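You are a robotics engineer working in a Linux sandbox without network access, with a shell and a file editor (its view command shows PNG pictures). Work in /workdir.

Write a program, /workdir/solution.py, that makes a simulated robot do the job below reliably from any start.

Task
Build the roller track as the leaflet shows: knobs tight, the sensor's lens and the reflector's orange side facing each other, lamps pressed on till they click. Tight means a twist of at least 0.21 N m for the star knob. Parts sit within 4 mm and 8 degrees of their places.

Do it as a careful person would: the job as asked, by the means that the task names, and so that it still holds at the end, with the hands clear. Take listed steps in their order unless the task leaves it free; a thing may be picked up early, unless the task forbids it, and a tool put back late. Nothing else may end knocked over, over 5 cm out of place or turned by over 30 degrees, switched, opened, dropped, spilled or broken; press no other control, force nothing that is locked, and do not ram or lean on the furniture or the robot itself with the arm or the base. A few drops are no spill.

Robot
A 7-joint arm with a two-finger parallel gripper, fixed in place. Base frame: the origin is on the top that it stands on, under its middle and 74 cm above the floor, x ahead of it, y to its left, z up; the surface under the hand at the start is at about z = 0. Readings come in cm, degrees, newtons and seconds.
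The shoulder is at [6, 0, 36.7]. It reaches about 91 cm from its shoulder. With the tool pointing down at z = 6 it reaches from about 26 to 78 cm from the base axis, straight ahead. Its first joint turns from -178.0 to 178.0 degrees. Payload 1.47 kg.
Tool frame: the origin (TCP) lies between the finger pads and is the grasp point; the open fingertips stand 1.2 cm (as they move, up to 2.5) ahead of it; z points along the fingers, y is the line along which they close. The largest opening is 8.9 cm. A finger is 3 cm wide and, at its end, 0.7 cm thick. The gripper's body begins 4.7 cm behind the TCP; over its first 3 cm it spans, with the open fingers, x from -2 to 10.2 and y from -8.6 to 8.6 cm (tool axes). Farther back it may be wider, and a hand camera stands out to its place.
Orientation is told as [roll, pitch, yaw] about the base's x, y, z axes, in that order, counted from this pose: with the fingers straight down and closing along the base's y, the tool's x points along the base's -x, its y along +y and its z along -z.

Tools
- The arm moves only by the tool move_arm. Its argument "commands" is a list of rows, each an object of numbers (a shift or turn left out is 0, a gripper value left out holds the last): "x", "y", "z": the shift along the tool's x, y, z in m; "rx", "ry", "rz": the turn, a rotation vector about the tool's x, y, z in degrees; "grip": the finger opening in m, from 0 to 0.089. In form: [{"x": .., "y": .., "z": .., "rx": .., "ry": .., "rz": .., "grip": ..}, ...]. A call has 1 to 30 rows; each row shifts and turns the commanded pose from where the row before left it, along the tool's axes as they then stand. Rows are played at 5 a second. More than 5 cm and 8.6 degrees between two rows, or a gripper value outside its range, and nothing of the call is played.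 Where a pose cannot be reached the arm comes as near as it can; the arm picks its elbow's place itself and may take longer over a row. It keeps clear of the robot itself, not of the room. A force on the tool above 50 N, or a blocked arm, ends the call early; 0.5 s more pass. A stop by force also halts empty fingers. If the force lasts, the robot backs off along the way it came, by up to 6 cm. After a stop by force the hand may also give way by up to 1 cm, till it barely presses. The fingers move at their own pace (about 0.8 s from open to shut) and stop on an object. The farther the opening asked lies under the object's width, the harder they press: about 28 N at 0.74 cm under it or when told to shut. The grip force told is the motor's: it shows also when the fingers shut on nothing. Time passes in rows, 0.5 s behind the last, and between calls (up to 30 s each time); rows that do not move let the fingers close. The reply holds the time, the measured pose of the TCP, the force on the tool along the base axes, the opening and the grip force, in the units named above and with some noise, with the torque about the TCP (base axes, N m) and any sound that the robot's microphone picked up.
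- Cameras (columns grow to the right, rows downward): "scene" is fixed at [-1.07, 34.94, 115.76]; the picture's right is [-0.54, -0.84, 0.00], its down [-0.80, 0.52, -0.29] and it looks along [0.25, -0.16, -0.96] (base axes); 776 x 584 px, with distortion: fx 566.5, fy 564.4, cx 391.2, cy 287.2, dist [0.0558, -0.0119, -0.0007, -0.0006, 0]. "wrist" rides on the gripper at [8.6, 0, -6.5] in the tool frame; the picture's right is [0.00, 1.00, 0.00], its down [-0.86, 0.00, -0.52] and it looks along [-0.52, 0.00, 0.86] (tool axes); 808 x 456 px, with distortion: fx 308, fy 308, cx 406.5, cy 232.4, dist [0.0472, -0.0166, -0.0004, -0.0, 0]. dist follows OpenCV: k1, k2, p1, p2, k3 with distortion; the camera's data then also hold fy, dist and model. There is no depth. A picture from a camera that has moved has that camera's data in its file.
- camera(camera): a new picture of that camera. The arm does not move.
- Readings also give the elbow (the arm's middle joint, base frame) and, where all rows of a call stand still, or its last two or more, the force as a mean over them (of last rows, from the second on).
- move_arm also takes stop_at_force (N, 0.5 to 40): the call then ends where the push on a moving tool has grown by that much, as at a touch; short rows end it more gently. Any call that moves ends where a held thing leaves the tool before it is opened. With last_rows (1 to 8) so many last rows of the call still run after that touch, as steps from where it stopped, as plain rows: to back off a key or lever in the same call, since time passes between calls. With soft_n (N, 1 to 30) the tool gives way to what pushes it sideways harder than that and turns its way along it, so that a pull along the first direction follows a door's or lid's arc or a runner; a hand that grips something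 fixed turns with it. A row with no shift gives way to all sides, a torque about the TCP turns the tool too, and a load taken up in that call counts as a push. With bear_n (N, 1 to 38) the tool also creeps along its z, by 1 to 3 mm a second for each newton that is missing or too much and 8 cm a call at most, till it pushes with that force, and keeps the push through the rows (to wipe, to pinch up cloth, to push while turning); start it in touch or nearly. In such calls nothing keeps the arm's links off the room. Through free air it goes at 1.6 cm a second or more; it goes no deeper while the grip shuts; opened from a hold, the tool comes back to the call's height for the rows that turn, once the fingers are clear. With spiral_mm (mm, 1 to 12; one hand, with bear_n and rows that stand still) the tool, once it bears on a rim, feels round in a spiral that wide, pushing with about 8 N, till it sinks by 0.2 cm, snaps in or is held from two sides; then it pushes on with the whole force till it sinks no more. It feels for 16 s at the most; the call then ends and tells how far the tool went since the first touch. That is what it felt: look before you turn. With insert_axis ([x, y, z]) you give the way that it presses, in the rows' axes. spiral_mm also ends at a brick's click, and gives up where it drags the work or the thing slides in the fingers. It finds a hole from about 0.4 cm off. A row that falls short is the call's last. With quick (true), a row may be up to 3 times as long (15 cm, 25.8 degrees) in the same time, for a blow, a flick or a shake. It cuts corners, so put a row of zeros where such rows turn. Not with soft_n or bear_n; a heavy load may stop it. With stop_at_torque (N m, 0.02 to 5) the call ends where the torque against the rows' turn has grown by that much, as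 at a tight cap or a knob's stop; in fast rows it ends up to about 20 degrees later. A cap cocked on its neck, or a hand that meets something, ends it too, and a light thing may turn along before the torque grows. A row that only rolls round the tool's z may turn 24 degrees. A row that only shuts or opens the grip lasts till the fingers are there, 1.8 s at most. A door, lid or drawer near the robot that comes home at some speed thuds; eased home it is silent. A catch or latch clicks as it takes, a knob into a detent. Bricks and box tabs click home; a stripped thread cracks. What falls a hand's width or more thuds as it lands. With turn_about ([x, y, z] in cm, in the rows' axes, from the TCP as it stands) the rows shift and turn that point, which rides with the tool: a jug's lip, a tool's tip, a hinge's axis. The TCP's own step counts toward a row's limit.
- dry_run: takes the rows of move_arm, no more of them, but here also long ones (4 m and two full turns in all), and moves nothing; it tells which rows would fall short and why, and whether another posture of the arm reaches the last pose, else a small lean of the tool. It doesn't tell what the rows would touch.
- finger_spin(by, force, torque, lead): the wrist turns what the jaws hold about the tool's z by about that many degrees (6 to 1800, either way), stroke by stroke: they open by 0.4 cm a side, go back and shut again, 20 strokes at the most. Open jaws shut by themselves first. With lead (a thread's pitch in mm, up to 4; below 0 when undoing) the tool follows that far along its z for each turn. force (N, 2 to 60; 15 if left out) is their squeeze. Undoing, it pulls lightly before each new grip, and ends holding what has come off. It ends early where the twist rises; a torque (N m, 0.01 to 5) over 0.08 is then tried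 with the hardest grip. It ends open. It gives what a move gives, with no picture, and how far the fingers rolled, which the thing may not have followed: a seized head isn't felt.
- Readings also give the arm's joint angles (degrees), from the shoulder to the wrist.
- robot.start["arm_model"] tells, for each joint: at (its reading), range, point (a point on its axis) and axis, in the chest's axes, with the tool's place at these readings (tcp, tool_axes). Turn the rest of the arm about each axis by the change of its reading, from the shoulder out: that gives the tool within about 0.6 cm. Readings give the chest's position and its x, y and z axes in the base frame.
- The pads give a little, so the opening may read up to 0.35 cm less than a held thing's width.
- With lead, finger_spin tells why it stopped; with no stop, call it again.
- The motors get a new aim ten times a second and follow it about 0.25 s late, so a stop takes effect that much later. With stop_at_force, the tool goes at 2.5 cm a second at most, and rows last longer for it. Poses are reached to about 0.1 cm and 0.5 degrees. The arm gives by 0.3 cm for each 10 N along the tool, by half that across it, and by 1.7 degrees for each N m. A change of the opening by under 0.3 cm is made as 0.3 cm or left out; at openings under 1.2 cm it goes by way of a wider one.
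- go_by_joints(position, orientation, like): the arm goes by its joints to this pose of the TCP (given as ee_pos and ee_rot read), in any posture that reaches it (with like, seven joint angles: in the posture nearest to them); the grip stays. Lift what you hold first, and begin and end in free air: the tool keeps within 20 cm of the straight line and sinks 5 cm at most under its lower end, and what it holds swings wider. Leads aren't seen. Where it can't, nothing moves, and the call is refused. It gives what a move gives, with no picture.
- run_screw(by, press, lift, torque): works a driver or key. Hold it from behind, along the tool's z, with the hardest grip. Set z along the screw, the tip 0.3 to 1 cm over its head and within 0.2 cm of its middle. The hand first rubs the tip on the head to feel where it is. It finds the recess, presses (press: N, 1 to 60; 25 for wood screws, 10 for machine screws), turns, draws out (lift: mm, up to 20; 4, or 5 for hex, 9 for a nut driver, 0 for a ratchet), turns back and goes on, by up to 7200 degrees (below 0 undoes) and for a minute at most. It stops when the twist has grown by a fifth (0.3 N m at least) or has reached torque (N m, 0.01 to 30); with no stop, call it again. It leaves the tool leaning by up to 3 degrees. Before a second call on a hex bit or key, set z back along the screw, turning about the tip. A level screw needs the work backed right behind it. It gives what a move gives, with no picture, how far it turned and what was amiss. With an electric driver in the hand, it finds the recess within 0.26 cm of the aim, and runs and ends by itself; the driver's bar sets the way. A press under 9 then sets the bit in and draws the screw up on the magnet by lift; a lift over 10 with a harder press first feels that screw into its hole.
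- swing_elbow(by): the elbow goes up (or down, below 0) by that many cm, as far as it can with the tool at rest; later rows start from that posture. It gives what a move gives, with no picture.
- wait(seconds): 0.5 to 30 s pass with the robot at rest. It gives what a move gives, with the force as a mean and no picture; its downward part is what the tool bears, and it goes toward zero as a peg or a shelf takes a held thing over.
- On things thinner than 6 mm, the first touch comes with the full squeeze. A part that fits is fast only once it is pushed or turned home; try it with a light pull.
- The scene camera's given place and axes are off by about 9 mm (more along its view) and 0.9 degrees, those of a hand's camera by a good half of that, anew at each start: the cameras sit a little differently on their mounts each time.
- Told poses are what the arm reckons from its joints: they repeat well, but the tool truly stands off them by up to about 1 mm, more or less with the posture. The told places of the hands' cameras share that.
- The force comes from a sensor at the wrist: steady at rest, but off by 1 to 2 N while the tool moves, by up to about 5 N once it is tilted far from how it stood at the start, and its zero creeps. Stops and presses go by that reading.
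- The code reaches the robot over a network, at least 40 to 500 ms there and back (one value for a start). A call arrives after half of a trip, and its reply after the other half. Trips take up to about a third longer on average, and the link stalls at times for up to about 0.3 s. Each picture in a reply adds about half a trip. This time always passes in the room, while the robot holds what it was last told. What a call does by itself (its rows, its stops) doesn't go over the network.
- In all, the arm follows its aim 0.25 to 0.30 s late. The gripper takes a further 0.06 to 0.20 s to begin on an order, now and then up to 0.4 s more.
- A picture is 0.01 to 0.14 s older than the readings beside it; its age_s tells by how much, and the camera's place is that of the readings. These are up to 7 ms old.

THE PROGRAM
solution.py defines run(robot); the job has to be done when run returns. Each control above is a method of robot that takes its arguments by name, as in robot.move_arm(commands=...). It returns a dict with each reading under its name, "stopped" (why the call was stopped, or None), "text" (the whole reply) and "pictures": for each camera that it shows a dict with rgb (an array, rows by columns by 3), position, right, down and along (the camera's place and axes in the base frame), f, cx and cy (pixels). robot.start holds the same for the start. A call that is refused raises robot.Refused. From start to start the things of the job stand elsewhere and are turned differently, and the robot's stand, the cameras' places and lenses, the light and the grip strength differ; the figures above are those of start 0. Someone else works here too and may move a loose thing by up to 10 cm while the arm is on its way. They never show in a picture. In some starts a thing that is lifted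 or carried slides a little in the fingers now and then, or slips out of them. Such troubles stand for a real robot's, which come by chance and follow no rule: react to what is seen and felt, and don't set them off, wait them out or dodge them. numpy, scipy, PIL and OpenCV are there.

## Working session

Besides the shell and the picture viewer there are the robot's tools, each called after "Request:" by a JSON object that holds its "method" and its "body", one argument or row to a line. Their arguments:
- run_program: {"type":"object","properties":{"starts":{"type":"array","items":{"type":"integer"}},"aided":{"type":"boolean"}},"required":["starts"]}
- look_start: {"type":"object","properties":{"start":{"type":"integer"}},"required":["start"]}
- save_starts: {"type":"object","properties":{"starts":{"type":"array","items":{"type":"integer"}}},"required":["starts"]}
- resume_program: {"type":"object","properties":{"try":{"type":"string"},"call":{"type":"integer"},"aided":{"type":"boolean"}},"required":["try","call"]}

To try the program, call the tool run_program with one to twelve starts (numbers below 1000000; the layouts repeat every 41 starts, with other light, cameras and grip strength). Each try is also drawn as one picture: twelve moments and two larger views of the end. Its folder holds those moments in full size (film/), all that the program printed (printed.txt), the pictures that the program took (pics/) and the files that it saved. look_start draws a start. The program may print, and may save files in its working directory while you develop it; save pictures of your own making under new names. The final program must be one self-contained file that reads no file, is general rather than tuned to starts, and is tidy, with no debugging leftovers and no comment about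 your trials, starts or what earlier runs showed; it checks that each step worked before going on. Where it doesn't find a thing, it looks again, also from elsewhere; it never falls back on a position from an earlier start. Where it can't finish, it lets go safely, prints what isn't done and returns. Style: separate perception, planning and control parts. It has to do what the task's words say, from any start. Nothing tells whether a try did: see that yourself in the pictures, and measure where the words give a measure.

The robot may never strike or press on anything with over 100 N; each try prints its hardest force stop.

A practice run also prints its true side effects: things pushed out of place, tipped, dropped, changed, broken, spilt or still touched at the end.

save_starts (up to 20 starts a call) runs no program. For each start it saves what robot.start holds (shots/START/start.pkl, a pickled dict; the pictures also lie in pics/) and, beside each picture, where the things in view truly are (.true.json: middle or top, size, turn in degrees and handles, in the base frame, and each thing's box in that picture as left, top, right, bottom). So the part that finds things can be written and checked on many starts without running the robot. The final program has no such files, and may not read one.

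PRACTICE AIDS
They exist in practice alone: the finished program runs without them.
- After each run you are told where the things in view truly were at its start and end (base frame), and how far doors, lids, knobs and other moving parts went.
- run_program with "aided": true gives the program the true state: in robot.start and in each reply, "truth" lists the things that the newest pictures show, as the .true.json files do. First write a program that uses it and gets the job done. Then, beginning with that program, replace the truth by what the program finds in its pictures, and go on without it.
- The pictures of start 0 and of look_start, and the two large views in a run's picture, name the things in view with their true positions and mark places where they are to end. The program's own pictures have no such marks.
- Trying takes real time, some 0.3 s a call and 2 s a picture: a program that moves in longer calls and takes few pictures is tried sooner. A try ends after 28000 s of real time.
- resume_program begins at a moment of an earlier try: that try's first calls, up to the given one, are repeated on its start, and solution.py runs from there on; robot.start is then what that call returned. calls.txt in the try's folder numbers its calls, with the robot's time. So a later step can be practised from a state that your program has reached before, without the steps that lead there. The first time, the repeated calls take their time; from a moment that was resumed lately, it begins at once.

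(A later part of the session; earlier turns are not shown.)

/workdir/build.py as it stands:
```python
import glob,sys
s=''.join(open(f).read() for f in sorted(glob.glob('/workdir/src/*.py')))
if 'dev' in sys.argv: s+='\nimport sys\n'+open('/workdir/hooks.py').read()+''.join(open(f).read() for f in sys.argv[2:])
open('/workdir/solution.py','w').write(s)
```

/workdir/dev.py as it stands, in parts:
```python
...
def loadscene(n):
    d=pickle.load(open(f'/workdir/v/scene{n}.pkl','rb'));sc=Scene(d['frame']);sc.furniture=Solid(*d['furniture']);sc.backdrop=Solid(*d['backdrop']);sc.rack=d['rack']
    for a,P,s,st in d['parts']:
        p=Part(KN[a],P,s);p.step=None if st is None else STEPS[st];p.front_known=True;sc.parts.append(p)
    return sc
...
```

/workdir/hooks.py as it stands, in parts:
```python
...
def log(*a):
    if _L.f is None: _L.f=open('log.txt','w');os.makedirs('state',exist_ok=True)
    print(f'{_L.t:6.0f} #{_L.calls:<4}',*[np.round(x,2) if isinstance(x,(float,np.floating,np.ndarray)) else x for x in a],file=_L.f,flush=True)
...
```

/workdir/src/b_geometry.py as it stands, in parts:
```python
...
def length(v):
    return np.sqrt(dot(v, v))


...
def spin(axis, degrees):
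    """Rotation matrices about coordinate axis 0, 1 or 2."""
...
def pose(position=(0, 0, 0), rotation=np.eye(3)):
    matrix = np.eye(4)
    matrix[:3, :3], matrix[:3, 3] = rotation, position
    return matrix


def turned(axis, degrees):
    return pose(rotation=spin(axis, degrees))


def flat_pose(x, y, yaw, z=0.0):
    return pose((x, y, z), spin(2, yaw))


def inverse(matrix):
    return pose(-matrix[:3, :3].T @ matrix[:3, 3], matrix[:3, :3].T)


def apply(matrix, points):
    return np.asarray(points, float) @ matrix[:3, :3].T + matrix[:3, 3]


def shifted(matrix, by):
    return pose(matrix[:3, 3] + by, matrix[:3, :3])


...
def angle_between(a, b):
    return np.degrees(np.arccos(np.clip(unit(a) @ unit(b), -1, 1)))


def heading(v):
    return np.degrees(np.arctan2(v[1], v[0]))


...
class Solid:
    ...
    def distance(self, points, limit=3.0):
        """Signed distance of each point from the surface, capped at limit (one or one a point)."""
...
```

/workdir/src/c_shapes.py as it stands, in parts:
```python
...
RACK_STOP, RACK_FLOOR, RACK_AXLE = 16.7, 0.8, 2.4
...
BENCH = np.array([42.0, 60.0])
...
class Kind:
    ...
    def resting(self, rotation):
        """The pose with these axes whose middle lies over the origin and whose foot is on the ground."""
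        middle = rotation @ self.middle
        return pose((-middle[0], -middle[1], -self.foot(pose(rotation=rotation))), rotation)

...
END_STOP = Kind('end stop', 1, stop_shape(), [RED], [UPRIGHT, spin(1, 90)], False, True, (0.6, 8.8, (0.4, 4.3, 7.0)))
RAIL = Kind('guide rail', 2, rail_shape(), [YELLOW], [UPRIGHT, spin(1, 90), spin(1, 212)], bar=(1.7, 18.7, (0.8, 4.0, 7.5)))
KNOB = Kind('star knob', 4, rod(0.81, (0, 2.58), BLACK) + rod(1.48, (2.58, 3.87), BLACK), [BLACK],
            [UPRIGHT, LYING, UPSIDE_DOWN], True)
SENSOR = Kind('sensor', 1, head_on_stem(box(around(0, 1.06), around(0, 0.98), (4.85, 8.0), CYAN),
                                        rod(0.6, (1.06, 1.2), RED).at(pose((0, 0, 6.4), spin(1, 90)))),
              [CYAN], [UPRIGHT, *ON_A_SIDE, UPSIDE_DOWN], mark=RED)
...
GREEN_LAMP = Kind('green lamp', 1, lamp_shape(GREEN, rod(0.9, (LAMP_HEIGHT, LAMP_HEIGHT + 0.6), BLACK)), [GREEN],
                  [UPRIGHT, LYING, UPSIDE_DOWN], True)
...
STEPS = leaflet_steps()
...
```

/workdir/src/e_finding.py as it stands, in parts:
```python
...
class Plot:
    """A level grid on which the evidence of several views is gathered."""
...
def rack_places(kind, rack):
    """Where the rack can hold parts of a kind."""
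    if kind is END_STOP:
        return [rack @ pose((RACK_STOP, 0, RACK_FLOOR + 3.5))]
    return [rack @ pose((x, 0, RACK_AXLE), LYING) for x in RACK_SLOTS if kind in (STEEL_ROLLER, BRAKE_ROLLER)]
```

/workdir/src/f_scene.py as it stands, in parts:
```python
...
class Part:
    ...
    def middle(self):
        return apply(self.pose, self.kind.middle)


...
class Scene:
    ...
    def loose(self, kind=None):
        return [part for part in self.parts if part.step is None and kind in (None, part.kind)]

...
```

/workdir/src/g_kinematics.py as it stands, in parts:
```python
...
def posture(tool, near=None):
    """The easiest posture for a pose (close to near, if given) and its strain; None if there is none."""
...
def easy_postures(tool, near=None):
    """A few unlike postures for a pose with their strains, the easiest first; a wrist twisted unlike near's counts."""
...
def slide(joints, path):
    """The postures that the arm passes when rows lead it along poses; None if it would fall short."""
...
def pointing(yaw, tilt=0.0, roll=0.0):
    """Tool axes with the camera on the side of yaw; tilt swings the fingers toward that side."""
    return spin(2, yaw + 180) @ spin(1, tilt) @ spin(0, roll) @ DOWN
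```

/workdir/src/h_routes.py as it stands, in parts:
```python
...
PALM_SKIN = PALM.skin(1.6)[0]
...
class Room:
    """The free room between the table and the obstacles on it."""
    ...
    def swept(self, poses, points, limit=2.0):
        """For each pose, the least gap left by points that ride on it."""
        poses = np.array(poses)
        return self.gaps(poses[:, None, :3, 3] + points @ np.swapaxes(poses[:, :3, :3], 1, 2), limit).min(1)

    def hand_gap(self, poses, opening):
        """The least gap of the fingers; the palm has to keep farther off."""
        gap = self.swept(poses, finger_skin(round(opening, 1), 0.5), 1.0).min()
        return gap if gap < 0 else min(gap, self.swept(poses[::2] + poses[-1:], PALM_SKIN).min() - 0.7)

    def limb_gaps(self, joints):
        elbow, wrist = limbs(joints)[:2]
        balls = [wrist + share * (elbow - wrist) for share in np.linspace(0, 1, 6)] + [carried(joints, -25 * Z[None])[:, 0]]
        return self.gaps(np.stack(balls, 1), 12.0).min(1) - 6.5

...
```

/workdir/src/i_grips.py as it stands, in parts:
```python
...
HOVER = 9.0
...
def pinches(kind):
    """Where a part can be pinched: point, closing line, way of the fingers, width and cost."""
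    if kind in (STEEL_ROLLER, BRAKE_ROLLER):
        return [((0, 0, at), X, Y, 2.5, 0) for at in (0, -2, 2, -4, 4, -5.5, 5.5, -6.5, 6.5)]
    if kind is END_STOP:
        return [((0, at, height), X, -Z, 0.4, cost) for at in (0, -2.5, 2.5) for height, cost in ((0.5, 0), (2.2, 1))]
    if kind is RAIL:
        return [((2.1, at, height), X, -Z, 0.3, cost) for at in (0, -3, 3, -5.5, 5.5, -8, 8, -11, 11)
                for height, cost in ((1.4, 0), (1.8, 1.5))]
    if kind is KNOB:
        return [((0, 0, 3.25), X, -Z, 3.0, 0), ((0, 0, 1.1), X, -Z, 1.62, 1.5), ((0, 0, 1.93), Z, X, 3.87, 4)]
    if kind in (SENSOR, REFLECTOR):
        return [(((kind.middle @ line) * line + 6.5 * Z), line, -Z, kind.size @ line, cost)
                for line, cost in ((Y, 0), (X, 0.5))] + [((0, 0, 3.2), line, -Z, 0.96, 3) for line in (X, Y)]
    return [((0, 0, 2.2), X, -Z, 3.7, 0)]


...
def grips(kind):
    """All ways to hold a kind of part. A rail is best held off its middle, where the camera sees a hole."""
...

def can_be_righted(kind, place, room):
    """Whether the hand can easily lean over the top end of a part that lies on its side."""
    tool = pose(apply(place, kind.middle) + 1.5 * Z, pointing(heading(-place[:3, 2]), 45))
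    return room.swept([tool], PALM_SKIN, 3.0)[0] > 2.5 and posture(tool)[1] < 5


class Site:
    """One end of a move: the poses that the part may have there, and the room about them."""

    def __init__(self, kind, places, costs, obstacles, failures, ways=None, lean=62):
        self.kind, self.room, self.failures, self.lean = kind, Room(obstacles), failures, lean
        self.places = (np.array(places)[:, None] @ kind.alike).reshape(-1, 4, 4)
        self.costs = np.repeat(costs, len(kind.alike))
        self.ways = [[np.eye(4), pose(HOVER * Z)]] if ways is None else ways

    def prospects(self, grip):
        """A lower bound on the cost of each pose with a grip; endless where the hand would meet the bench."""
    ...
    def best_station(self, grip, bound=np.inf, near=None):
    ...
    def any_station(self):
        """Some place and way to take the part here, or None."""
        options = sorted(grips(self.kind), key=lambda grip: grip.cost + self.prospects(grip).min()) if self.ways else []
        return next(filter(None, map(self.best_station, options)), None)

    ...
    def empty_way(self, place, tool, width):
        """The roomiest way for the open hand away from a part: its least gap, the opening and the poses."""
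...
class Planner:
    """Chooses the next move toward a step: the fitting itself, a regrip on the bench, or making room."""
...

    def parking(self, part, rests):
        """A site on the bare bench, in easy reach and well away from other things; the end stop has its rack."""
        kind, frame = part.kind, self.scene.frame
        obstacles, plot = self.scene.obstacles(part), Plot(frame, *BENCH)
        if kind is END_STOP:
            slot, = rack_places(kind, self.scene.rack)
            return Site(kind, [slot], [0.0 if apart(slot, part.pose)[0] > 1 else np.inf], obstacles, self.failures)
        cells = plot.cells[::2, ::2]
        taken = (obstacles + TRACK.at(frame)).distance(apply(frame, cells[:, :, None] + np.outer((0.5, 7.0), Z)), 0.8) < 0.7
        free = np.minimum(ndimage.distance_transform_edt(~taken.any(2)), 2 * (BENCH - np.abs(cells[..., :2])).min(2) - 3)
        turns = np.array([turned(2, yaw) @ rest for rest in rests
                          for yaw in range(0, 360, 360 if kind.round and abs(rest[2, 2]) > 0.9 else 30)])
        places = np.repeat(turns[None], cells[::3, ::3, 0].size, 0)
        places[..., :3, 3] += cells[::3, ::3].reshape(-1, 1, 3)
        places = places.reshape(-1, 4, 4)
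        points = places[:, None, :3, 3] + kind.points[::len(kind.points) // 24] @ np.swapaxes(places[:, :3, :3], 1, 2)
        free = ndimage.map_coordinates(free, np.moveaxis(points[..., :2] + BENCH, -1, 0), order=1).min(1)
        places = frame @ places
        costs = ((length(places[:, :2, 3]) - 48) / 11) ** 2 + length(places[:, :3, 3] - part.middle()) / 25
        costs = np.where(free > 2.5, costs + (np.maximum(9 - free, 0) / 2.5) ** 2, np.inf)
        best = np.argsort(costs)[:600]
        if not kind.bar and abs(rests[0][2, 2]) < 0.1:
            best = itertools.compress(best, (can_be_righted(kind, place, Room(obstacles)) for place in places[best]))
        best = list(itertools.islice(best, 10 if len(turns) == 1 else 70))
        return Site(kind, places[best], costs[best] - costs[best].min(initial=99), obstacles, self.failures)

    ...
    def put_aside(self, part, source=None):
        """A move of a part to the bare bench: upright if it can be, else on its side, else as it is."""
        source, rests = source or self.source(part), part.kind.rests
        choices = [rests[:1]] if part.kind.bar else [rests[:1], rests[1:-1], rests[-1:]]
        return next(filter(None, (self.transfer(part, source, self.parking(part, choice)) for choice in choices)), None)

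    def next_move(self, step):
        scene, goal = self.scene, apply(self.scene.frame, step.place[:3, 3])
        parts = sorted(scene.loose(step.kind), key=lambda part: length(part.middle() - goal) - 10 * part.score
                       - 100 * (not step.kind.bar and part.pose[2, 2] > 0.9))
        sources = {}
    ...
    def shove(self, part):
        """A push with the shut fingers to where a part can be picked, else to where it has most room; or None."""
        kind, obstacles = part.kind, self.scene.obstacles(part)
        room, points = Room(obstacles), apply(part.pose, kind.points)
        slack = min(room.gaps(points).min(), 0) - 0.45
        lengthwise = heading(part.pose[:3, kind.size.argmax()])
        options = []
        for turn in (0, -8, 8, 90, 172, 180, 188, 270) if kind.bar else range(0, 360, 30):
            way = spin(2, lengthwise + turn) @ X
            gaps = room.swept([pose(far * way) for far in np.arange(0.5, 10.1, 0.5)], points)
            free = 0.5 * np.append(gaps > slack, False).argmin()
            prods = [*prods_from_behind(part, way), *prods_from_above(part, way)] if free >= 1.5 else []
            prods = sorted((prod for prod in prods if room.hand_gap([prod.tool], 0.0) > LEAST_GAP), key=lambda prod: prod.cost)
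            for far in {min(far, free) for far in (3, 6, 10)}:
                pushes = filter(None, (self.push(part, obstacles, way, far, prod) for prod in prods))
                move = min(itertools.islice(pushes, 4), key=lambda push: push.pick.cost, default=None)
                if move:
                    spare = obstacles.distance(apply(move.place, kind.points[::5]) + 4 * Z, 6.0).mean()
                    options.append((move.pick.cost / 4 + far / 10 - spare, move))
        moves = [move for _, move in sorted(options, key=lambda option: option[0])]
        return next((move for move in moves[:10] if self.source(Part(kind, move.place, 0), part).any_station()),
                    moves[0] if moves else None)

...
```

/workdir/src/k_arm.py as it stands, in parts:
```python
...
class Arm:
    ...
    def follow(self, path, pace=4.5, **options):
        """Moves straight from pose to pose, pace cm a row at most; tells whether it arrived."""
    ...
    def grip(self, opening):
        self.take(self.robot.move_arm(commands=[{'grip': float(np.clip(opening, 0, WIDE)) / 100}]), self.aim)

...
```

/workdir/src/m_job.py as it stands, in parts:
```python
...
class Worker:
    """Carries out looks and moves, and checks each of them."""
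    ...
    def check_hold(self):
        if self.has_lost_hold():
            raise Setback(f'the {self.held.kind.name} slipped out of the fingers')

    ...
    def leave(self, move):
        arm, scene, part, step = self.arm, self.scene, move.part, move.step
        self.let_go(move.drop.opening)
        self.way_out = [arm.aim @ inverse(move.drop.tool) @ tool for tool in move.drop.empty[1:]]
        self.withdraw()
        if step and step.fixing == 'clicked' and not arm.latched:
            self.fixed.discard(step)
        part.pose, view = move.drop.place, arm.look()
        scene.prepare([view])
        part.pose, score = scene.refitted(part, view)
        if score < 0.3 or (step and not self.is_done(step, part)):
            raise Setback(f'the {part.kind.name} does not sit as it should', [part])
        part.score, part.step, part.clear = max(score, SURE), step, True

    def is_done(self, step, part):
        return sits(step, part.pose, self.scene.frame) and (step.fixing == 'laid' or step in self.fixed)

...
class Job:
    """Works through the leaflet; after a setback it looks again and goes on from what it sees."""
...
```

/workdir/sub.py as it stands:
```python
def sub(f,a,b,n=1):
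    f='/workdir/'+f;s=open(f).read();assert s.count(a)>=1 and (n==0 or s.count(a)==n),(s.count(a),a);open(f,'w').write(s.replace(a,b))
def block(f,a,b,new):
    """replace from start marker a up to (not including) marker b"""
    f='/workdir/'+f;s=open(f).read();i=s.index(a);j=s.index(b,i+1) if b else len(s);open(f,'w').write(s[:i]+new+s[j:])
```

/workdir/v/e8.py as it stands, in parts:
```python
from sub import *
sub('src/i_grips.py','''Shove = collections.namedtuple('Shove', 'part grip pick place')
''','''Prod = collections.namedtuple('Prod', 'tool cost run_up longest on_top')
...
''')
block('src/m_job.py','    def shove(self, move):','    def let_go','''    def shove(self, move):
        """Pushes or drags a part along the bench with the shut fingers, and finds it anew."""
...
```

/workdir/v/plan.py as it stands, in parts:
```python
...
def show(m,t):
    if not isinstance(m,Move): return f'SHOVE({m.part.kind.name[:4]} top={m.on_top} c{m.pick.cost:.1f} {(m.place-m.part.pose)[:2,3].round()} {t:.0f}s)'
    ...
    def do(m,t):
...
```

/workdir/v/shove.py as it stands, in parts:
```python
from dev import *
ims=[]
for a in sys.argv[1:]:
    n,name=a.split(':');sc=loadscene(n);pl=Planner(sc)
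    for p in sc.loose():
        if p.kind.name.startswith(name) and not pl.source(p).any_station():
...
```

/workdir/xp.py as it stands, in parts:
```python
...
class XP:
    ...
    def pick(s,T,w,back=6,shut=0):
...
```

```bash
cd /workdir && cat sub.py; cat probes/shove.py; cat v/lg.sh; cat v/all.sh; cat v/o1 v/o2 | cut -c1-200 | grep -E "^(12|14|16|18|2[0-9]) "
```

```text
def sub(f,a,b,n=1):
    f='/workdir/'+f;s=open(f).read();assert s.count(a)>=1 and (n==0 or s.count(a)==n),(s.count(a),a);open(f,'w').write(s.replace(a,b))
def block(f,a,b,new):
    """replace from start marker a up to (not including) marker b"""
    f='/workdir/'+f;s=open(f).read();i=s.index(a);j=s.index(b,i+1) if b else len(s);open(f,'w').write(s[:i]+new+s[j:])

def run(robot):
    np.set_printoptions(precision=2,suppress=True,linewidth=250)
    log('start')
    job=Job(Proxy(robot))
    try:
        w=job.worker
        w.get_bearings(job.start_pictures)
        if any(map(w.scene.missing, KINDS)): job.survey()
        dumpstate('advance')
        sc,pl=w.scene,w.planner
        bad=[p for p in sc.loose() if not pl.source(p,*sc.loose()).any_station()]
        log('bad',[(p.kind.name,loc(p.middle())) for p in bad])
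        for p in bad[:1]:
            kind,spot=p.kind,p.middle()
            for k in range(4):
                p=min(sc.loose(kind),key=lambda q:length(q.middle()-spot));dumpstate('advance')
                m=pl.put_aside(p)
                if m:
                    job.attempt(lambda:(w.take(m),w.deliver(m)));break
                m=pl.shove(p)
                if not m: log('no shove');break
                spot=apply(m.place,kind.middle)
                job.attempt(w.shove,m)
    except Exception: log(_tb.format_exc());raise
# usage: lg.sh run_start [from-pattern] ; compact log
f=/workdir/runs/$1/log.txt
awk -v p="${2:-start}" '$0~p{f=1} f' $f | grep -v "held score\|  frame \|stop_at_force': 7" | sed 's/stopped in row/row/; s/the force on the tool changed by as much as was asked; the commanded[a-z ]*//' | cut -c1-${W:-200}
cd /workdir; S=$1; shift; L=${@:-$(seq 0 29)}; A=""; B=""; i=0; for n in $L; do if [ $((i%2)) = 0 ]; then A="$A $n"; else B="$B $n"; fi; i=$((i+1)); done
./py $S $A > v/o1 2>&1 & ./py $S $B > v/o2 2>&1; wait; cat v/o1 v/o2
12 guid_park[0,0 c1 side] stee>2[6,2 c4 7s] stee>6[12,12 c9] guid>l[0,0 c2 16s] star_park[30,60 c14 17s] **LOOP star knob 2 **LOOP star knob 3 **LOOP star knob 4 41 moves 86s
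14 guid>l[0,0 c10 flip] sens_park[50,40 c12] 24 moves 14s
16 sens_park[0,0 c0] stee>2[6,2 c4 8s] 25 moves 20s
18 star_park[41,50 c15] 23 moves 21s
21 red _park[0,0 c0] brak>8[26,25 c9 flip] star_park[44,50 c15] gree_park[40,50 c11] 25 moves 21s
23 stee>2[2,2 c4 7s] guid>l[0,0 c8 flip] star_park[51,40 c14] refl_park[0,0 c1] refl>r[50,40 c11] 27 moves 29s
25 refl_park[0,0 c1] 25 moves 19s
27 SHOVE(stee top=True c2.8 [-1. 10.] 34s) gree_park[0,0 c4] star_park[31,60 c15] star_park[31,60 c15] 26 moves 47s
29 star_park[31,60 c20] stee>2[2,2 c4 6s] 25 moves 19s
```

```bash
cd /workdir && cat > v/e1.py <<'EOF'
from sub import *
sub('src/i_grips.py',"""        return [((0, at, height), X, -Z, 0.4, cost) for at in (0, -2.5, 2.5) for height, cost in ((0.5, 0), (2.2, 1))]
""","""        return ([((0, at, height), X, -Z, 0.4, cost) for at in (0, -2.5, 2.5) for height, cost in ((0.5, 0), (2.2, 1))]
                + [((-0.03, at, 0), Z, X, 7.0, 4) for at in (0, -3, 3)])
""")
sub('src/i_grips.py',"""        return [((2.1, at, height), X, -Z, 0.3, cost) for at in (0, -3, 3, -5.5, 5.5, -8, 8, -11, 11)
                for height, cost in ((1.4, 0), (1.8, 1.5))]
""","""        return ([((2.1, at, height), X, -Z, 0.3, cost) for at in (0, -3, 3, -5.5, 5.5, -8, 8, -11, 11)
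                 for height, cost in ((1.4, 0), (1.8, 1.5))] + [((-0.3, at, 0.15), Z, X, 0.3, 4) for at in (0, -5.5, 5.5)])
""")
block('src/i_grips.py',"    def parking(self, part, rests):","        cells = plot.cells[::2, ::2]",'''    def racking(self, part):
        """A site for the end stop: its own slot, or leaning in a roller's slot, for which a grip by its edges will do."""
        rack, obstacles = self.scene.rack, self.scene.obstacles(part)
        leaning = [rack @ pose((x, 0, RACK_AXLE - 0.2), spin(2, turn)) @ pose((-0.12, 0, 0), spin(1, 30)) @ pose(3.5 * Z)
                   for x in RACK_SLOTS for turn in (0, 180)]
        places = np.array(rack_places(END_STOP, rack) + leaning)
        free = (Room(obstacles).swept(places, END_STOP.points) > -0.1) & (length(places[:, :3, 3] - part.middle()) > 1.5)
        return Site(END_STOP, places, np.where(free, 0.0, np.inf), obstacles, self.failures)

    def parking(self, part, rests):
        """A site on the bare bench, in easy reach and well away from other things."""
        kind, frame = part.kind, self.scene.frame
        if kind is END_STOP:
            return self.racking(part)
        obstacles, plot = self.scene.obstacles(part), Plot(frame, *BENCH)
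''')
sub('src/i_grips.py','''        """A move of a part to the bare bench: upright if it can be, else on its side, else as it is."""
        source, rests = source or self.source(part), part.kind.rests
        choices = [rests[:1]] if part.kind.bar else [rests[:1], rests[1:-1], rests[-1:]]
''','''        """A move of a part to the bare bench: upright if it can be, else on its side, else as it is.

        A rail that lies on its wall is stood on its edge, from where it tips upright.
        """
        source, rests = source or self.source(part), part.kind.rests
        choices = [rests[:1]] if part.kind.bar else [rests[:1], rests[1:-1], rests[-1:]]
        if part.kind is RAIL:
            choices.append([RAIL.resting(spin(1, 45))])
''')
sub('src/m_job.py','''        if score < 0.3 or (step and not self.is_done(step, part)):
''','''        aslant = part.kind in (RAIL, END_STOP) and abs(part.pose[2, 2]) < 0.95
        if score < 0.3 or aslant or (step and not self.is_done(step, part)):
''')
EOF
./py v/e1.py
cat > v/t1.py <<'EOF'
import sys;sys.path.insert(0,'/workdir/v')
from plan import *
for n in sys.argv[1:]:
    sc=loadscene(n);pl=Planner(sc)
    for st in STEPS[:8]:
        p=sc.loose(st.kind)[0];p.pose=sc.frame@st.place;p.step=st
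    rng=np.random.default_rng(int(n))
    for kind,st in ((END_STOP,STEPS[8]),(RAIL,STEPS[9])):
        p=sc.loose(kind)[0];old=p.pose
        for trial in range(3):
            for _ in range(1000):
                P=sc.frame@flat_pose(rng.uniform(-20,25),rng.uniform(-50,50),rng.uniform(0,360))@kind.rests[1]
                if sc.obstacles(p).distance(apply(P,kind.points)).min()>1.5: break
            p.pose=P;out=[]
            for k in range(3):
                t=time.time();m=pl.next_move(st)
                if not m: out.append('NONE');break
                out.append(show(m,time.time()-t))
                if not isinstance(m,Move): p.pose=m.place;continue
                if m.step: break
                if m.part is not p: m.part.pose=m.drop.place;continue
                if kind is END_STOP:
                    Q=m.drop.place;ax=Q[:3,1];s=np.sign(np.cross(Z,Q[:3,2]*np.sign(Q[2,2]))@ax);low=Q[:3,3]-3.5*Q[:3,2]*np.sign(Q[2,2])
                    p.pose=pose(low)@pose(rotation=Rotation.from_rotvec(ax*s*np.radians(11.5)).as_matrix())@pose(-low)@Q
                    out.append(f'{angle_between(p.pose[:3,2],Z):.0f}')
                else:
                    Q=m.drop.place;p.pose=flat_pose(*Q[:2,3],heading(Q[:3,1])-90)
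            print(n,P[:2,3].round(),' '.join(out),flush=True)
        p.pose=sc.frame@st.place;p.step=st
EOF
bash v/all.sh v/t1.py 0 1 2 3 4 5
```

```text
0 [13. 45.] end _park[0,60 c21] 41 end >p[41,0 c9]
0 [19. 61.] end _park[0,60 c21] 41 end >p[41,0 c9]
0 [14. 36.] end _park[0,60 c21] 41 end >p[41,0 c9]
0 [16.  5.] guid>l[0,0 c2]
0 [14. 64.] guid>l[0,0 c2]
0 [16. 61.] guid>l[0,0 c2]
2 [14. 21.] SHOVE(end  top=True c5.9 [-1. 10.] 29s) end _park[0,60 c23] 41 end >p[41,0 c8]
2 [13. 35.] end _park[0,60 c22] 41 end >p[41,0 c8]
2 [13. 53.] end _park[0,60 c22] 41 end >p[41,0 c8]
2 [32. 57.] guid>l[0,0 c2]
2 [ 12. -30.] guid>l[0,0 c2]
2 [12. 34.] guid>l[0,0 c2]
4 [76.  2.] end _park[0,60 c21] 41 end >p[41,0 c8]
4 [ 13. -68.] end _park[0,60 c21] 41 end >p[41,0 c8]
4 [ 12. -69.] end _park[0,60 c21] 41 end >p[41,0 c8]
4 [75.  2.] guid>l[0,0 c3]
4 [80. -1.] guid>l[0,0 c3]
4 [67. -8.] guid>l[0,0 c3]
22 red _park[0,0 c1] star_park[36,60 c17] star_park[36,60 c17] 27 moves 24s
24 stee>4[18,2 c5 6s] star_park[41,50 c17] 23 moves 23s
26 guid_park[0,0 c8 side 6s] star_park[36,20 c15] stee>5[2,2 c4 7s] guid>l[12,12 c11 side flip] 27 moves 35s
28 SHOVE(sens top=False c5.9 [-4. -9.] 46s) stee>5[6,2 c4 8s] star_park[36,60 c18 flip] sens>r[50,40 c18 flip] 25 moves 70s
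1 [ 37. -30.] end _park[0,60 c27] 139 end >p[41,0 c8]
1 [46. -3.] star_park[10,0 c6 35s] SHOVE(end  top=True c2.2 [1. 3.] 40s) SHOVE(end  top=True c3.3 [ 3. -1.] 46s)
1 [13. 57.] end _park[0,60 c21] 41 end >p[41,0 c8]
1 [59. 58.] guid>l[0,0 c2]
1 [ 35. -19.] guid>l[0,0 c2]
1 [12. 38.] guid>l[0,0 c2]
3 [57. 49.] end _park[0,60 c23] 41 end >p[41,0 c8]
3 [ 56. -44.] end _park[0,60 c23] 41 end >p[41,0 c8]
3 [57. 53.] SHOVE(end  top=True c2.1 [-2.  2.] 23s) SHOVE(end  top=True c2.1 [ 2. -2.] 22s) SHOVE(end  top=True c2.1 [-2.  2.] 20s)
3 [54. 51.] guid>l[0,0 c5]
3 [ 36. -27.] guid>l[0,0 c5]
3 [ 56. -45.] guid>l[0,0 c5]
5 [13. 57.] end _park[0,60 c21] 41 end >p[41,0 c10]
5 [16. 50.] end _park[0,60 c21] 41 end >p[41,0 c10]
5 [15. 57.] end _park[0,60 c21] 41 end >p[41,0 c10]
5 [22. 62.] guid>l[0,0 c4 side]
5 [17. 45.] guid>l[0,0 c4 side]
5 [ 56. -35.] guid>l[0,0 c4 side]
```

```bash
cd /workdir && V=1 ./py v/plan.py 12 2>&1 | grep -A12 "star" | cut -c1-200 | tail -32
```

```text
    end >p[12,12 c2] [54.58 54.48  4.31] [32.54 -4.48  6.5 ] [-0. -0.  1.] 0.4
    guid>l[0,0 c2 16s] [-0.47 47.03  1.19] [42.53 15.74  6.2 ] [-0. -0.  1.] 0.3
    star_park[30,60 c14 16s] [ 38.15 -19.3    2.23] [ 9.49 48.36  1.48] [-0.5   0.87  0.  ] 1.62
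    guid>l[0,0 c3] [ 34.39 -17.9    1.19] [22.53 15.74  6.2 ] [-0. -0.  1.] 0.3
    star_park[40,50 c13] [ 8.53 50.04  1.48] [ 8.53 50.04 -0.  ] [-0. -0.  1.] 3.0
    star>1[0,0 c0] [ 8.53 50.04  1.93] [42.53 29.24  6.5 ] [-0. -0.  1.] 3.0
    star_park[0,0 c1] [ 55.23 -24.74   1.48] [ 48.61 -15.96   1.48] [1. 0. 0.] 3.0
    star_park[0,0 c0] [ 50.54 -15.96   1.48] [ 48.61 -15.96   1.48] [1. 0. 0.] 3.0
    star_park[0,0 c0] [ 50.54 -15.96   1.48] [ 48.61 -15.96   1.48] [1. 0. 0.] 3.0
    star_park[0,0 c0] [ 50.54 -15.96   1.48] [ 48.61 -15.96   1.48] [1. 0. 0.] 3.0
    star_park[0,0 c0] [ 50.54 -15.96   1.48] [ 48.61 -15.96   1.48] [1. 0. 0.] 3.0
    star_park[0,0 c0] [ 50.54 -15.96   1.48] [ 48.61 -15.96   1.48] [1. 0. 0.] 3.0
    star_park[0,0 c0] [ 50.54 -15.96   1.48] [ 48.61 -15.96   1.48] [1. 0. 0.] 3.0
    star_park[0,0 c0] [ 50.54 -15.96   1.48] [ 48.61 -15.96   1.48] [1. 0. 0.] 3.0
    star_park[0,0 c0] [ 50.54 -15.96   1.48] [ 48.61 -15.96   1.48] [1. 0. 0.] 3.0
    star_park[0,0 c0] [ 50.54 -15.96   1.48] [ 48.61 -15.96   1.48] [1. 0. 0.] 3.0
    star_park[0,0 c0] [ 50.54 -15.96   1.48] [ 48.61 -15.96   1.48] [1. 0. 0.] 3.0
    star_park[0,0 c0] [ 50.54 -15.96   1.48] [ 48.61 -15.96   1.48] [1. 0. 0.] 3.0
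    star_park[0,0 c0] [ 50.54 -15.96   1.48] [ 48.61 -15.96   1.48] [1. 0. 0.] 3.0
    star_park[0,0 c0] [ 50.54 -15.96   1.48] [ 48.61 -15.96   1.48] [1. 0. 0.] 3.0
    star_park[0,0 c0] [ 50.54 -15.96   1.48] [ 48.61 -15.96   1.48] [1. 0. 0.] 3.0
    star_park[0,0 c0] [ 50.54 -15.96   1.48] [ 48.61 -15.96   1.48] [1. 0. 0.] 3.0
    star_park[0,0 c0] [ 50.54 -15.96   1.48] [ 48.61 -15.96   1.48] [1. 0. 0.] 3.0
    star_park[0,0 c0] [ 50.54 -15.96   1.48] [ 48.61 -15.96   1.48] [1. 0. 0.] 3.0
    star_park[0,0 c0] [ 50.54 -15.96   1.48] [ 48.61 -15.96   1.48] [1. 0. 0.] 3.0
    star_park[0,0 c0] [ 50.54 -15.96   1.48] [ 48.61 -15.96   1.48] [1. 0. 0.] 3.0
    star_park[0,0 c0] [ 50.54 -15.96   1.48] [ 48.61 -15.96   1.48] [1. 0. 0.] 3.0
    refl>r[0,0 c1] [ 31.65 -28.57   5.21] [45.08 10.09  4.2 ] [-0. -0.  1.] 3.16
    sens>r[0,0 c3] [ 30.7  -39.27   4.  ] [19.98 10.09  4.2 ] [-0. -0.  1.] 1.96
    gree>p[0,0 c0] [ 26.04 -31.2    3.2 ] [46.23 20.04 11.2 ] [-0. -0.  1.] 3.7
    red >p[0,0 c0] [ 52.65 -32.48   1.83] [46.23 20.04 14.8 ] [-0. -0.  1.] 3.7
12 guid_park[0,0 c1 side] stee>2[6,2 c4 7s] stee>6[12,12 c9] guid>l[0,0 c2 16s] star_park[30,60 c14 16s] **LOOP star knob 2 **LOOP star knob 3 **LOOP star knob 4 41 moves 85s
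```

```bash
cd /workdir && sed -i 's/        p=sc.loose(kind)\[0\];old=p.pose/        p=sc.loose(kind)[0];old=p.pose\n        if kind is END_STOP and os.environ.get("R"): p.pose=sc.frame@st.place;p.step=st;continue\n        if kind is RAIL: o=sc.loose(kind)[1];o.pose=sc.frame@STEPS[10].place;o.step=STEPS[10]/' v/t1.py && R=1 ./py v/t1.py 0 1 2
```

```text
0 [12. 46.] guid_park[0,45 c14] guid>l[0,0 c2]
0 [18. 62.] guid_park[0,45 c14] guid>l[0,0 c2]
0 [13. 36.] guid_park[0,45 c14] guid>l[0,0 c2]
1 [ 16. -14.] guid_park[12,46 c24] guid>l[0,0 c2]
1 [ 18. -22.] guid_park[0,45 c14] guid>l[0,0 c2]
1 [22. 59.] guid_park[0,45 c14] guid>l[0,0 c2]
2 [ 20. -24.] guid_park[0,45 c14] guid>l[0,0 c2]
2 [ 18. -21.] guid_park[0,45 c15] guid>l[0,0 c2]
2 [29. 59.] guid_park[0,45 c14] guid>l[0,0 c2]
```

```bash
cd /workdir && cat > v/t2.py <<'EOF'
import sys;sys.path.insert(0,'/workdir/v')
from plan import *
sc=loadscene('12');pl=Planner(sc)
for p in sc.parts: print(p.kind.name,p.middle(),p.pose[:3,2],round(p.score,2))
for st in STEPS[:12]:
    p=sc.loose(st.kind)[0]
    if st.kind is KNOB: p=min(sc.loose(KNOB),key=lambda p:length(p.middle()-(38,-19,2)))
    p.pose=sc.frame@st.place;p.step=st
p=min(sc.loose(KNOB),key=lambda p:length(p.middle()-(55,-24,2)))
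for k in range(2):
    src=pl.source(p);print('ways',len(src.ways),src.any_station() is not None)
    site=pl.parking(p,[KNOB.rests[0]]);print(site.places[::36,:3,3].round(),site.costs[::36])
    for g in grips(KNOB):
        a,b=src.prospects(g).min(),site.prospects(g).min()
        if a<np.inf and b<np.inf: print(g.point,g.width,round(g.cost,1),round(a,1),round(b,1),src.best_station(g) is not None,site.best_station(g) is not None)
    m=pl.put_aside(p);print(show(m,0));p.pose=m.drop.place
EOF
./py v/t2.py 2>&1 | cut -c1-150 | head -90
```

```text
guide rail [ 29.15 -10.3    1.19] [-0. -0.  1.] 0.9
guide rail [ 34.39 -17.9    1.19] [-0. -0.  1.] 0.82
brake roller [30.26 52.74  2.4 ] [ 0.07 -1.    0.  ] 0.7
brake roller [42.81 53.63  2.4 ] [ 0.07 -1.   -0.  ] 0.65
end stop [54.58 54.48  4.31] [0. 0. 1.] 0.75
steel roller [34.42 53.04  2.4 ] [ 0.07 -1.   -0.  ] 0.79
steel roller [38.63 53.35  2.4 ] [ 0.07 -1.   -0.  ] 0.7
steel roller [46.97 53.9   2.45] [ 0.07 -1.   -0.  ] 0.72
steel roller [ 9.92 48.5   1.25] [ 0.3  -0.95 -0.  ] 0.74
steel roller [33.03 21.42  1.25] [ 0.78  0.63 -0.  ] 0.79
steel roller [61.12 51.04  1.25] [ 0.07 -1.   -0.  ] 0.8
green lamp [ 26.04 -31.2    3.2 ] [0. 0. 1.] 0.55
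sensor [ 30.7  -39.27   4.  ] [-0.  0.  1.] 0.7
red lamp [ 52.65 -32.48   1.83] [-0.  0.  1.] 0.88
reflector [ 31.65 -28.57   5.21] [ 0. -0.  1.] 0.63
star knob [ 55.23 -24.74   1.48] [ 0.87  0.5  -0.  ] 0.79
star knob [ 38.15 -19.3    2.23] [-0.  0. -1.] 0.87
star knob [ 14.96 -37.04   1.48] [-0.87 -0.49 -0.  ] 0.85
star knob [37.37  2.34  1.48] [ 0.97 -0.26 -0.  ] 0.85
ways 1 True
[[ 54. -16.  -0.]
 [ 60. -19.  -0.]
 [ 60. -22.  -0.]
 [ 57. -16.  -0.]
 [ 57. -19.  -0.]
 [ 48. -16.  -0.]
 [ 45. -16.  -0.]
 [ 51. -16.  -0.]
 [ 42. -16.  -0.]
 [ 36. -13.  -0.]] [0.   0.24 0.43 0.43 0.49 0.54 0.59 0.6  0.78 0.89]
[0.   0.   3.25] 3.0 0.7 5.9 3.4 False True
[0.   0.   3.25] 3.0 3.0 5.9 3.4 False True
[0.   0.   3.25] 3.0 0.7 8.1 1.9 False True
[0.   0.   3.25] 3.0 3.0 8.1 1.9 False True
[0.   0.   3.25] 3.0 0.7 3.6 5.3 False True
[0.   0.   3.25] 3.0 3.0 3.6 5.3 False True
[0.   0.   3.25] 3.0 0.7 2.1 7.7 False True
[0.   0.   3.25] 3.0 3.0 2.1 7.7 False True
star_park[0,0 c1]
ways 1 True
[[ 54. -16.  -0.]
 [ 48. -16.  -0.]
 [ 51. -16.  -0.]
 [ 45. -16.  -0.]
 [ 57. -16.  -0.]
 [ 60. -19.  -0.]
 [ 42. -16.  -0.]
 [ 57. -19.  -0.]
 [ 36. -13.  -0.]
 [ 60. -22.  -0.]] [0.   0.43 0.48 0.51 0.54 0.56 0.72 0.75 0.81 0.88]
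[0.   0.   3.25] 3.0 0.7 6.0 3.4 False True
[0.   0.   3.25] 3.0 3.0 6.0 3.4 False True
[0.   0.   3.25] 3.0 0.7 8.2 1.9 False True
[0.   0.   3.25] 3.0 3.0 8.2 1.9 False True
[0.   0.   3.25] 3.0 0.7 3.4 5.3 False True
[0.   0.   3.25] 3.0 3.0 3.4 5.3 False True
[0.   0.   3.25] 3.0 0.7 1.9 7.7 False True
[0.   0.   3.25] 3.0 3.0 1.9 7.7 False True
star_park[0,0 c0]
```

```bash
cd /workdir && cat >> v/t2.py <<'EOF'
src=pl.source(p)
for g in grips(KNOB):
    pr=src.prospects(g)
    if pr.min()<np.inf and 35<angle_between(g.tool[:3,2],-Z)<55 and g.cost<1:
        i=pr.argmin();tool=src.places[i]@g.tool
        print(round(pr.min(),1),tool[:3,3],tool[:3,2],tool[:3,0],'gap',src.room.hand_gap([tool],g.width),[(j.round(),round(e,1)) for j,e in easy_postures(tool,None)],src.empty_way(src.places[i],tool,g.width)[:2])
        for j,e in easy_postures(tool,None):
            ps=slide(j,[shifted(tool,HOVER*Z)]);print(None if ps is None else src.room.limb_gaps(ps).min())
EOF
./py v/t2.py 2>&1 | cut -c1-250 | tail -12; cat src/g_kinematics.py
```

```text
4.2 [ 52.37 -15.96   3.33] [-0.64 -0.   -0.77] [-0.77 -0.    0.64] gap 0.6966784110504882 [(array([ -4.,  64., -16.,  72.,   4.,  84., 162.]), np.float64(1.1)), (array([ 17.,  78., -53.,  70.,  38.,  93., 144.]), np.float64(5.0)), (array([ -43.,   76
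-0.8976749205759091
-2.544949431916939
-0.8976755851341451
6.0 [ 52.68 -15.96   3.22] [-0.77 -0.   -0.64] [-0.64 -0.    0.77] gap -1.0074233984686642 [(array([ -8.,  79., -12.,  46.,  -0., 104., 164.]), np.float64(1.2)), (array([  6.,  88., -52.,  44.,  35., 110., 150.]), np.float64(5.1)), (array([-171.,  -9
-4.2933052250140555
-4.293209567850408
-4.293212614767642
3.4 [ 52.37 -15.96   3.33] [-0.64 -0.   -0.77] [ 0.77  0.   -0.64] gap 0.6966784110504878 [(array([-15.,  63.,   1.,  72., -10.,  85., -10.]), np.float64(0.0)), (array([  9.,  70., -36.,  71.,  22.,  87., -28.]), np.float64(2.1)), (array([-38.,  71.,
-0.8976405456051335
-1.4947790115127892
-0.8976733348681414


# ======================================================================================
# Planning: the arm's postures
# ======================================================================================

SHOULDER = np.array([6.0, 0.0, 36.7])
UPPER_ARM, FOREARM, HAND = np.array([[5.25, 0, 29.3], [-7.75, 0, 34.25], [-7.6, 0, 24.68]])
JOINT_RANGE = np.array([[-175, 175], [-116, 118], [-175, 175], [-3, 175], [-175, 175], [-95, 178], [-175, 175]])
FLANGE = np.diag([-1.0, -1.0, 1.0])
DOWN = np.diag([-1.0, 1.0, -1.0])
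HAND_BALLS = np.array([[0, 0, 0, 3], [0, -3.5, -7, 3.5], [0, 3.5, -7, 3.5], [0, 0, -13, 5], [0, 0, -19, 4],
                       [0, 0, -25, 4], [9, 0, -8.3, 2.6]])


def limbs(joints):
    """Elbow, wrist, TCP, and the axes of the forearm and of the tool, for joint angles."""
    q = np.moveaxis(joints, -1, 0)
    upper = spin(2, q[0]) @ spin(1, q[1]) @ spin(2, q[2])
    fore = upper @ spin(1, q[3])
    hand = fore @ spin(2, q[4]) @ spin(1, q[5])
    elbow = SHOULDER + upper @ UPPER_ARM
    wrist = elbow + fore @ FOREARM
    return elbow, wrist, wrist + hand @ HAND, fore, hand @ spin(2, q[6]) @ FLANGE


def tool_at(joints):
    _, _, tcp, _, axes = limbs(joints)
    return pose(tcp, axes)


def postures(tool):
    """All joint angles that reach a pose, in steps of the last joint."""
    last = np.arange(-174.0, 175.0, 2.0)
    hand = tool[:3, :3] @ FLANGE @ spin(2, -last)
    span = tool[:3, 3] - hand @ HAND - SHOULDER
    line = unit(span)
    upper_length, fore_length = length(UPPER_ARM), length(FOREARM)
    cosine = ((span ** 2).sum(1) - upper_length ** 2 - fore_length ** 2) / (2 * upper_length * fore_length)
    bend = np.degrees(np.arccos(np.clip(cosine, -1, 1)) + np.arctan2(*UPPER_ARM[::2]) - np.arctan2(*FOREARM[::2]))
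    flat = UPPER_ARM + spin(1, bend) @ FOREARM
    lean = np.degrees(np.arctan2(flat[:, 0], flat[:, 2]))
    along = (line * hand[:, :, 1]).sum(1)
    across = hand[:, :, 1] - along[:, None] * line
    share = -along / (np.tan(np.radians(bend - lean)) * length(across) + 1e-9)
    valid = (np.abs(cosine) < 0.985) & (np.abs(share) <= 1)
    last, hand, line, bend, lean, across, share = (a[valid] for a in (last, hand, line, bend, lean, unit(across), share))
    found = []
    for side in (1, -1):
        out = share[:, None] * across + side * np.sqrt(1 - share ** 2)[:, None] * np.cross(line, across)
        upper = np.stack([out, np.cross(line, out), line], 2) @ spin(1, -lean)
        wrist = np.swapaxes(upper @ spin(1, bend), 1, 2) @ hand
        for flip in (1, -1):
            angles = np.degrees([np.arctan2(flip * upper[:, 1, 2], flip * upper[:, 0, 2]),
                                 flip * np.arccos(np.clip(upper[:, 2, 2], -1, 1)),
                                 np.arctan2(flip * upper[:, 2, 1], -flip * upper[:, 2, 0]),
                                 np.arctan2(-wrist[:, 0, 1], wrist[:, 1, 1]),
                                 np.arctan2(-wrist[:, 2, 0], wrist[:, 2, 2])])
            found.append(np.c_[angles[:3].T, bend, angles[3:].T, last])
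    found = np.concatenate(found)
    return found[joint_room(found).min(1) > 3]


def to_segment(points, a, b):
    along = np.clip(((points - a) * (b - a)).sum(-1) / ((b - a) ** 2).sum(-1), 0, 1)
    return length(points - a - along[..., None] * (b - a))


def carried(joints, points):
    """Where points given in the tool's axes are, in each posture."""
    _, _, tcp, _, axes = limbs(joints)
    return tcp[..., None, :] + points @ np.swapaxes(axes, -1, -2)


def trunk_gap(joints, points=HAND_BALLS[:, :3], radii=HAND_BALLS[:, 3]):
    """How far balls that ride on the tool stay from the arm's column, shoulder and upper arm."""
    ends = (SHOULDER * (1, 1, 0), SHOULDER + 7.5 * spin(2, joints[..., 0])[..., None, :, 1], limbs(joints)[0][..., None, :])
    centres = carried(joints, points)
    return np.min([(to_segment(centres, SHOULDER, end) - radii).min(-1) for end in ends], 0) - 5.4


def joint_room(joints):
    return np.minimum(joints - JOINT_RANGE[:, 0], JOINT_RANGE[:, 1] - joints)


def possible(joints):
    elbow, wrist = limbs(joints)[:2]
    from_mast = to_segment(np.array(MAST), elbow[..., :2], wrist[..., :2])
    return (joint_room(joints).min(-1) > 2.5) & (trunk_gap(joints) > 1.8) & (from_mast > 14.5)


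def offsets(a, b):
    """The small steps from TCPs and axes a to those of b; a radian counts as 20 cm."""
    turn = b[1] @ np.swapaxes(a[1], -1, -2)
    return np.concatenate([b[0] - a[0], 10 * (turn[..., (2, 0, 1), (1, 2, 0)] - turn[..., (1, 2, 0), (2, 0, 1)])], -1)


def slopes_at(joints):
    """How the tool moves for a degree of each joint."""
    here, beside = (limbs(joints[..., None, :] + step)[2::2] for step in (0.0, 0.1 * np.eye(7)))
    return np.swapaxes(offsets(here, beside), -1, -2) * 10


def nimbleness(joints):
    """How freely postures let the tool move in every way: about 0.3 as a rule, 0 where the arm is singular."""
    return np.degrees(np.linalg.svd(slopes_at(joints), compute_uv=False)[..., -1]) / 20


def strain(joints):
    """How awkward postures are: elbow aside or behind, limbs twisted, joints near their limits, hand near the trunk."""
    elbow, wrist = limbs(joints)[:2]
    line = unit(wrist - SHOULDER)
    aside = unit(np.cross(Z, line))
    swing = np.degrees(np.arctan2(((elbow - SHOULDER) * aside).sum(-1),
                                  ((elbow - SHOULDER) * np.cross(line, aside)).sum(-1)))
    return ((swing / 25) ** 2 + (np.clip(25 - joint_room(joints), 0, None) ** 2).sum(-1) / 200
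            + (joints[..., 2] / 90) ** 2 + (joints[..., 4] / 110) ** 2 + np.clip(-elbow[..., 0] / 8, 0, None) ** 2
            + np.clip(2.5 - trunk_gap(joints) / 2.5, 0, None) ** 2 + np.clip(np.abs(joints[..., 2]) / 6 - 18, 0, None) ** 2)


def posture(tool, near=None):
    """The easiest posture for a pose (close to near, if given) and its strain; None if there is none."""
    options = postures(tool)
    options = options[possible(options)]
    if not len(options):
        return None, np.inf
    effort = strain(options)
    best = np.argmin(effort + (0 if near is None else ((options - near) ** 2).sum(1) / 60 ** 2))
    return options[best], effort[best]


def easy_postures(tool, near=None):
    """A few unlike postures for a pose with their strains, the easiest first; a wrist twisted unlike near's counts."""
    options = postures(tool)
    options = options[possible(options)]
    efforts, found = strain(options) + (0 if near is None else ((options[:, 4] - near[4]) / 43) ** 2), []
    while len(options) and len(found) < 3:
        found.append((options[efforts.argmin()], efforts.min()))
        unlike = np.abs(options - found[-1][0]).max(1) > 35
        options, efforts = options[unlike], efforts[unlike]
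    return found


def slide(joints, path):
    """The postures that the arm passes when rows lead it along poses; None if it would fall short."""
    passed = [joints]
    for before, after in zip([tool_at(joints)] + path, path):
        for tool in between(before, after, 1.5, 5.0):
            for _ in range(4):
                slopes, miss = slopes_at(joints), offsets(limbs(joints)[2::2], (tool[:3, 3], tool[:3, :3]))
                joints = joints + slopes.T @ np.linalg.solve(slopes @ slopes.T + 1e-4 * np.eye(6), miss)
                if length(miss) < 0.2:
                    break
            else:
                return None
            passed.append(joints)
    passed = np.array(passed)
    return passed if possible(passed[1:]).all() else None


def pointing(yaw, tilt=0.0, roll=0.0):
    """Tool axes with the camera on the side of yaw; tilt swings the fingers toward that side."""
    return spin(2, yaw + 180) @ spin(1, tilt) @ spin(0, roll) @ DOWN
```

```bash
cd /workdir && cat > v/e2.py <<'EOF'
from sub import *
block('src/i_grips.py',"def can_be_righted(kind, place, room):","class Site:","")
sub('src/i_grips.py',"""            best = itertools.compress(best, (can_be_righted(kind, place, Room(obstacles)) for place in places[best]))
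        best = list(itertools.islice(best, 10 if len(turns) == 1 else 70))
""","""            best = itertools.islice((i for i in best if self.can_be_righted(kind, places[i], obstacles)), 40)
        best = list(itertools.islice(best, 10 if len(turns) == 1 else 70))
""")
sub('src/i_grips.py',"""    def parking(self, part, rests):
""","""    def can_be_righted(self, kind, place, obstacles):
        \"\"\"Whether the hand can easily lean over the top end of a part that lies on its side, and take it.\"\"\"
        site = Site(kind, [place], [0.0], obstacles, self.failures)
        tool = pose(apply(place, kind.middle) + 1.5 * Z, pointing(heading(-place[:3, 2]), 45))
        leaning = (grip for grip in grips(kind) if 35 < angle_between(grip.tool[:3, 2], -Z) < 55 and grip.cost < 2)
        return (site.room.swept([tool], PALM_SKIN, 3.0)[0] > 2.5 and posture(tool)[1] < 5
                and any(site.best_station(grip, 11) for grip in leaning))

    def parking(self, part, rests):
""")
sub('src/i_grips.py',"""                    options.append((move.pick.cost / 4 + far / 10 - spare, move))
""","""                    remote = max(abs(length(move.place[:2, 3]) - 48) - 15, 0)
                    options.append((move.pick.cost / 4 + far / 10 + remote / 4 - spare, move))
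""")
EOF
./py v/e2.py; pkill -f v/plan.py; time bash v/all.sh v/plan.py 12 10 19 14 21 23 | cut -c1-220
```

```text
12 guid_park[0,0 c1 side] stee>2[6,2 c4 7s] stee>6[12,12 c9] guid>l[0,0 c2 16s] star_park[30,60 c14 18s] 27 moves 73s
19 brak_park[33,25 c17] sens_park[41,50 c12] 25 moves 21s
21 red _park[0,0 c0] brak>8[26,25 c9 flip] star_park[44,50 c15] gree_park[40,50 c11] 25 moves 19s
10 star_park[41,30 c15] guid>l[12,12 c14 flip] 27 moves 28s
14 guid>l[0,0 c10 flip] sens_park[50,40 c12] 24 moves 14s
23 stee>2[2,2 c4 7s] guid>l[0,0 c8 flip] star_park[51,40 c14] refl_park[0,0 c1] refl>r[50,40 c11] 27 moves 33s
real	1m53.483s
user	3m6.643s
sys	0m0.317s
```

```bash
cd /workdir && cat > probes/fault.py <<'EOF'

_START=int(os.getcwd().rsplit('start',1)[1]) if 'start' in os.getcwd() else -1
_F={5:[(END_STOP,'lift',(0,-13,0),15)],16:[(END_STOP,'hover',(0,10,0),10)],24:[(RAIL,'lift',(0,0,0),-55)],23:[(RAIL,'hover',(-1.5,0,0),0)],
    19:[(KNOB,'hover',(-5,-2,0),0)],21:[(GREEN_LAMP,'hover',(-3,-3,0),0)],26:[(SENSOR,'hover',(4,0,0),0)]}.get(_START,[])
def _drop(s,when,move):
    for f in list(_F):
        kind,w,by,roll=f
        if s.held and s.held.kind is kind and w==when and move.step:
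            _F.remove(f);log('  FAULT injected',kind.name,when,by,roll)
            P=s.arm.aim@inverse(s.grip.tool);Q=shifted(P,s.scene.frame[:3,:3]@by)@turned(1,-roll)
            s.arm.follow([Q@s.grip.tool],2.0,stop_at_force=10)
            s.arm.grip(s.grip.width+2);s.arm.robot.wait(seconds=1);s.arm.grip(0);s.check_hold()
_tk=Worker.take
def _take(s,move): _tk(s,move);_drop(s,'lift',move)
Worker.take=_take
_lu=Worker.line_up
def _line_up(s,move): _drop(s,'hover',move);return _lu(s,move)
Worker.line_up=_line_up
# dev only: give a step up after some tries and go on with the rest
_N=collections.Counter();_adv=Job.advance;_os=Job.open_steps
def _advance(s,st):
    _N[st]+=1
    return _adv(s,st)
Job.advance=_advance
Job.open_steps=lambda s:[st for st in _os(s) if _N[st]<9]
EOF
python3 build.py dev probes/fault.py && ./py -c "import solution"
```

```text
(no output)
```

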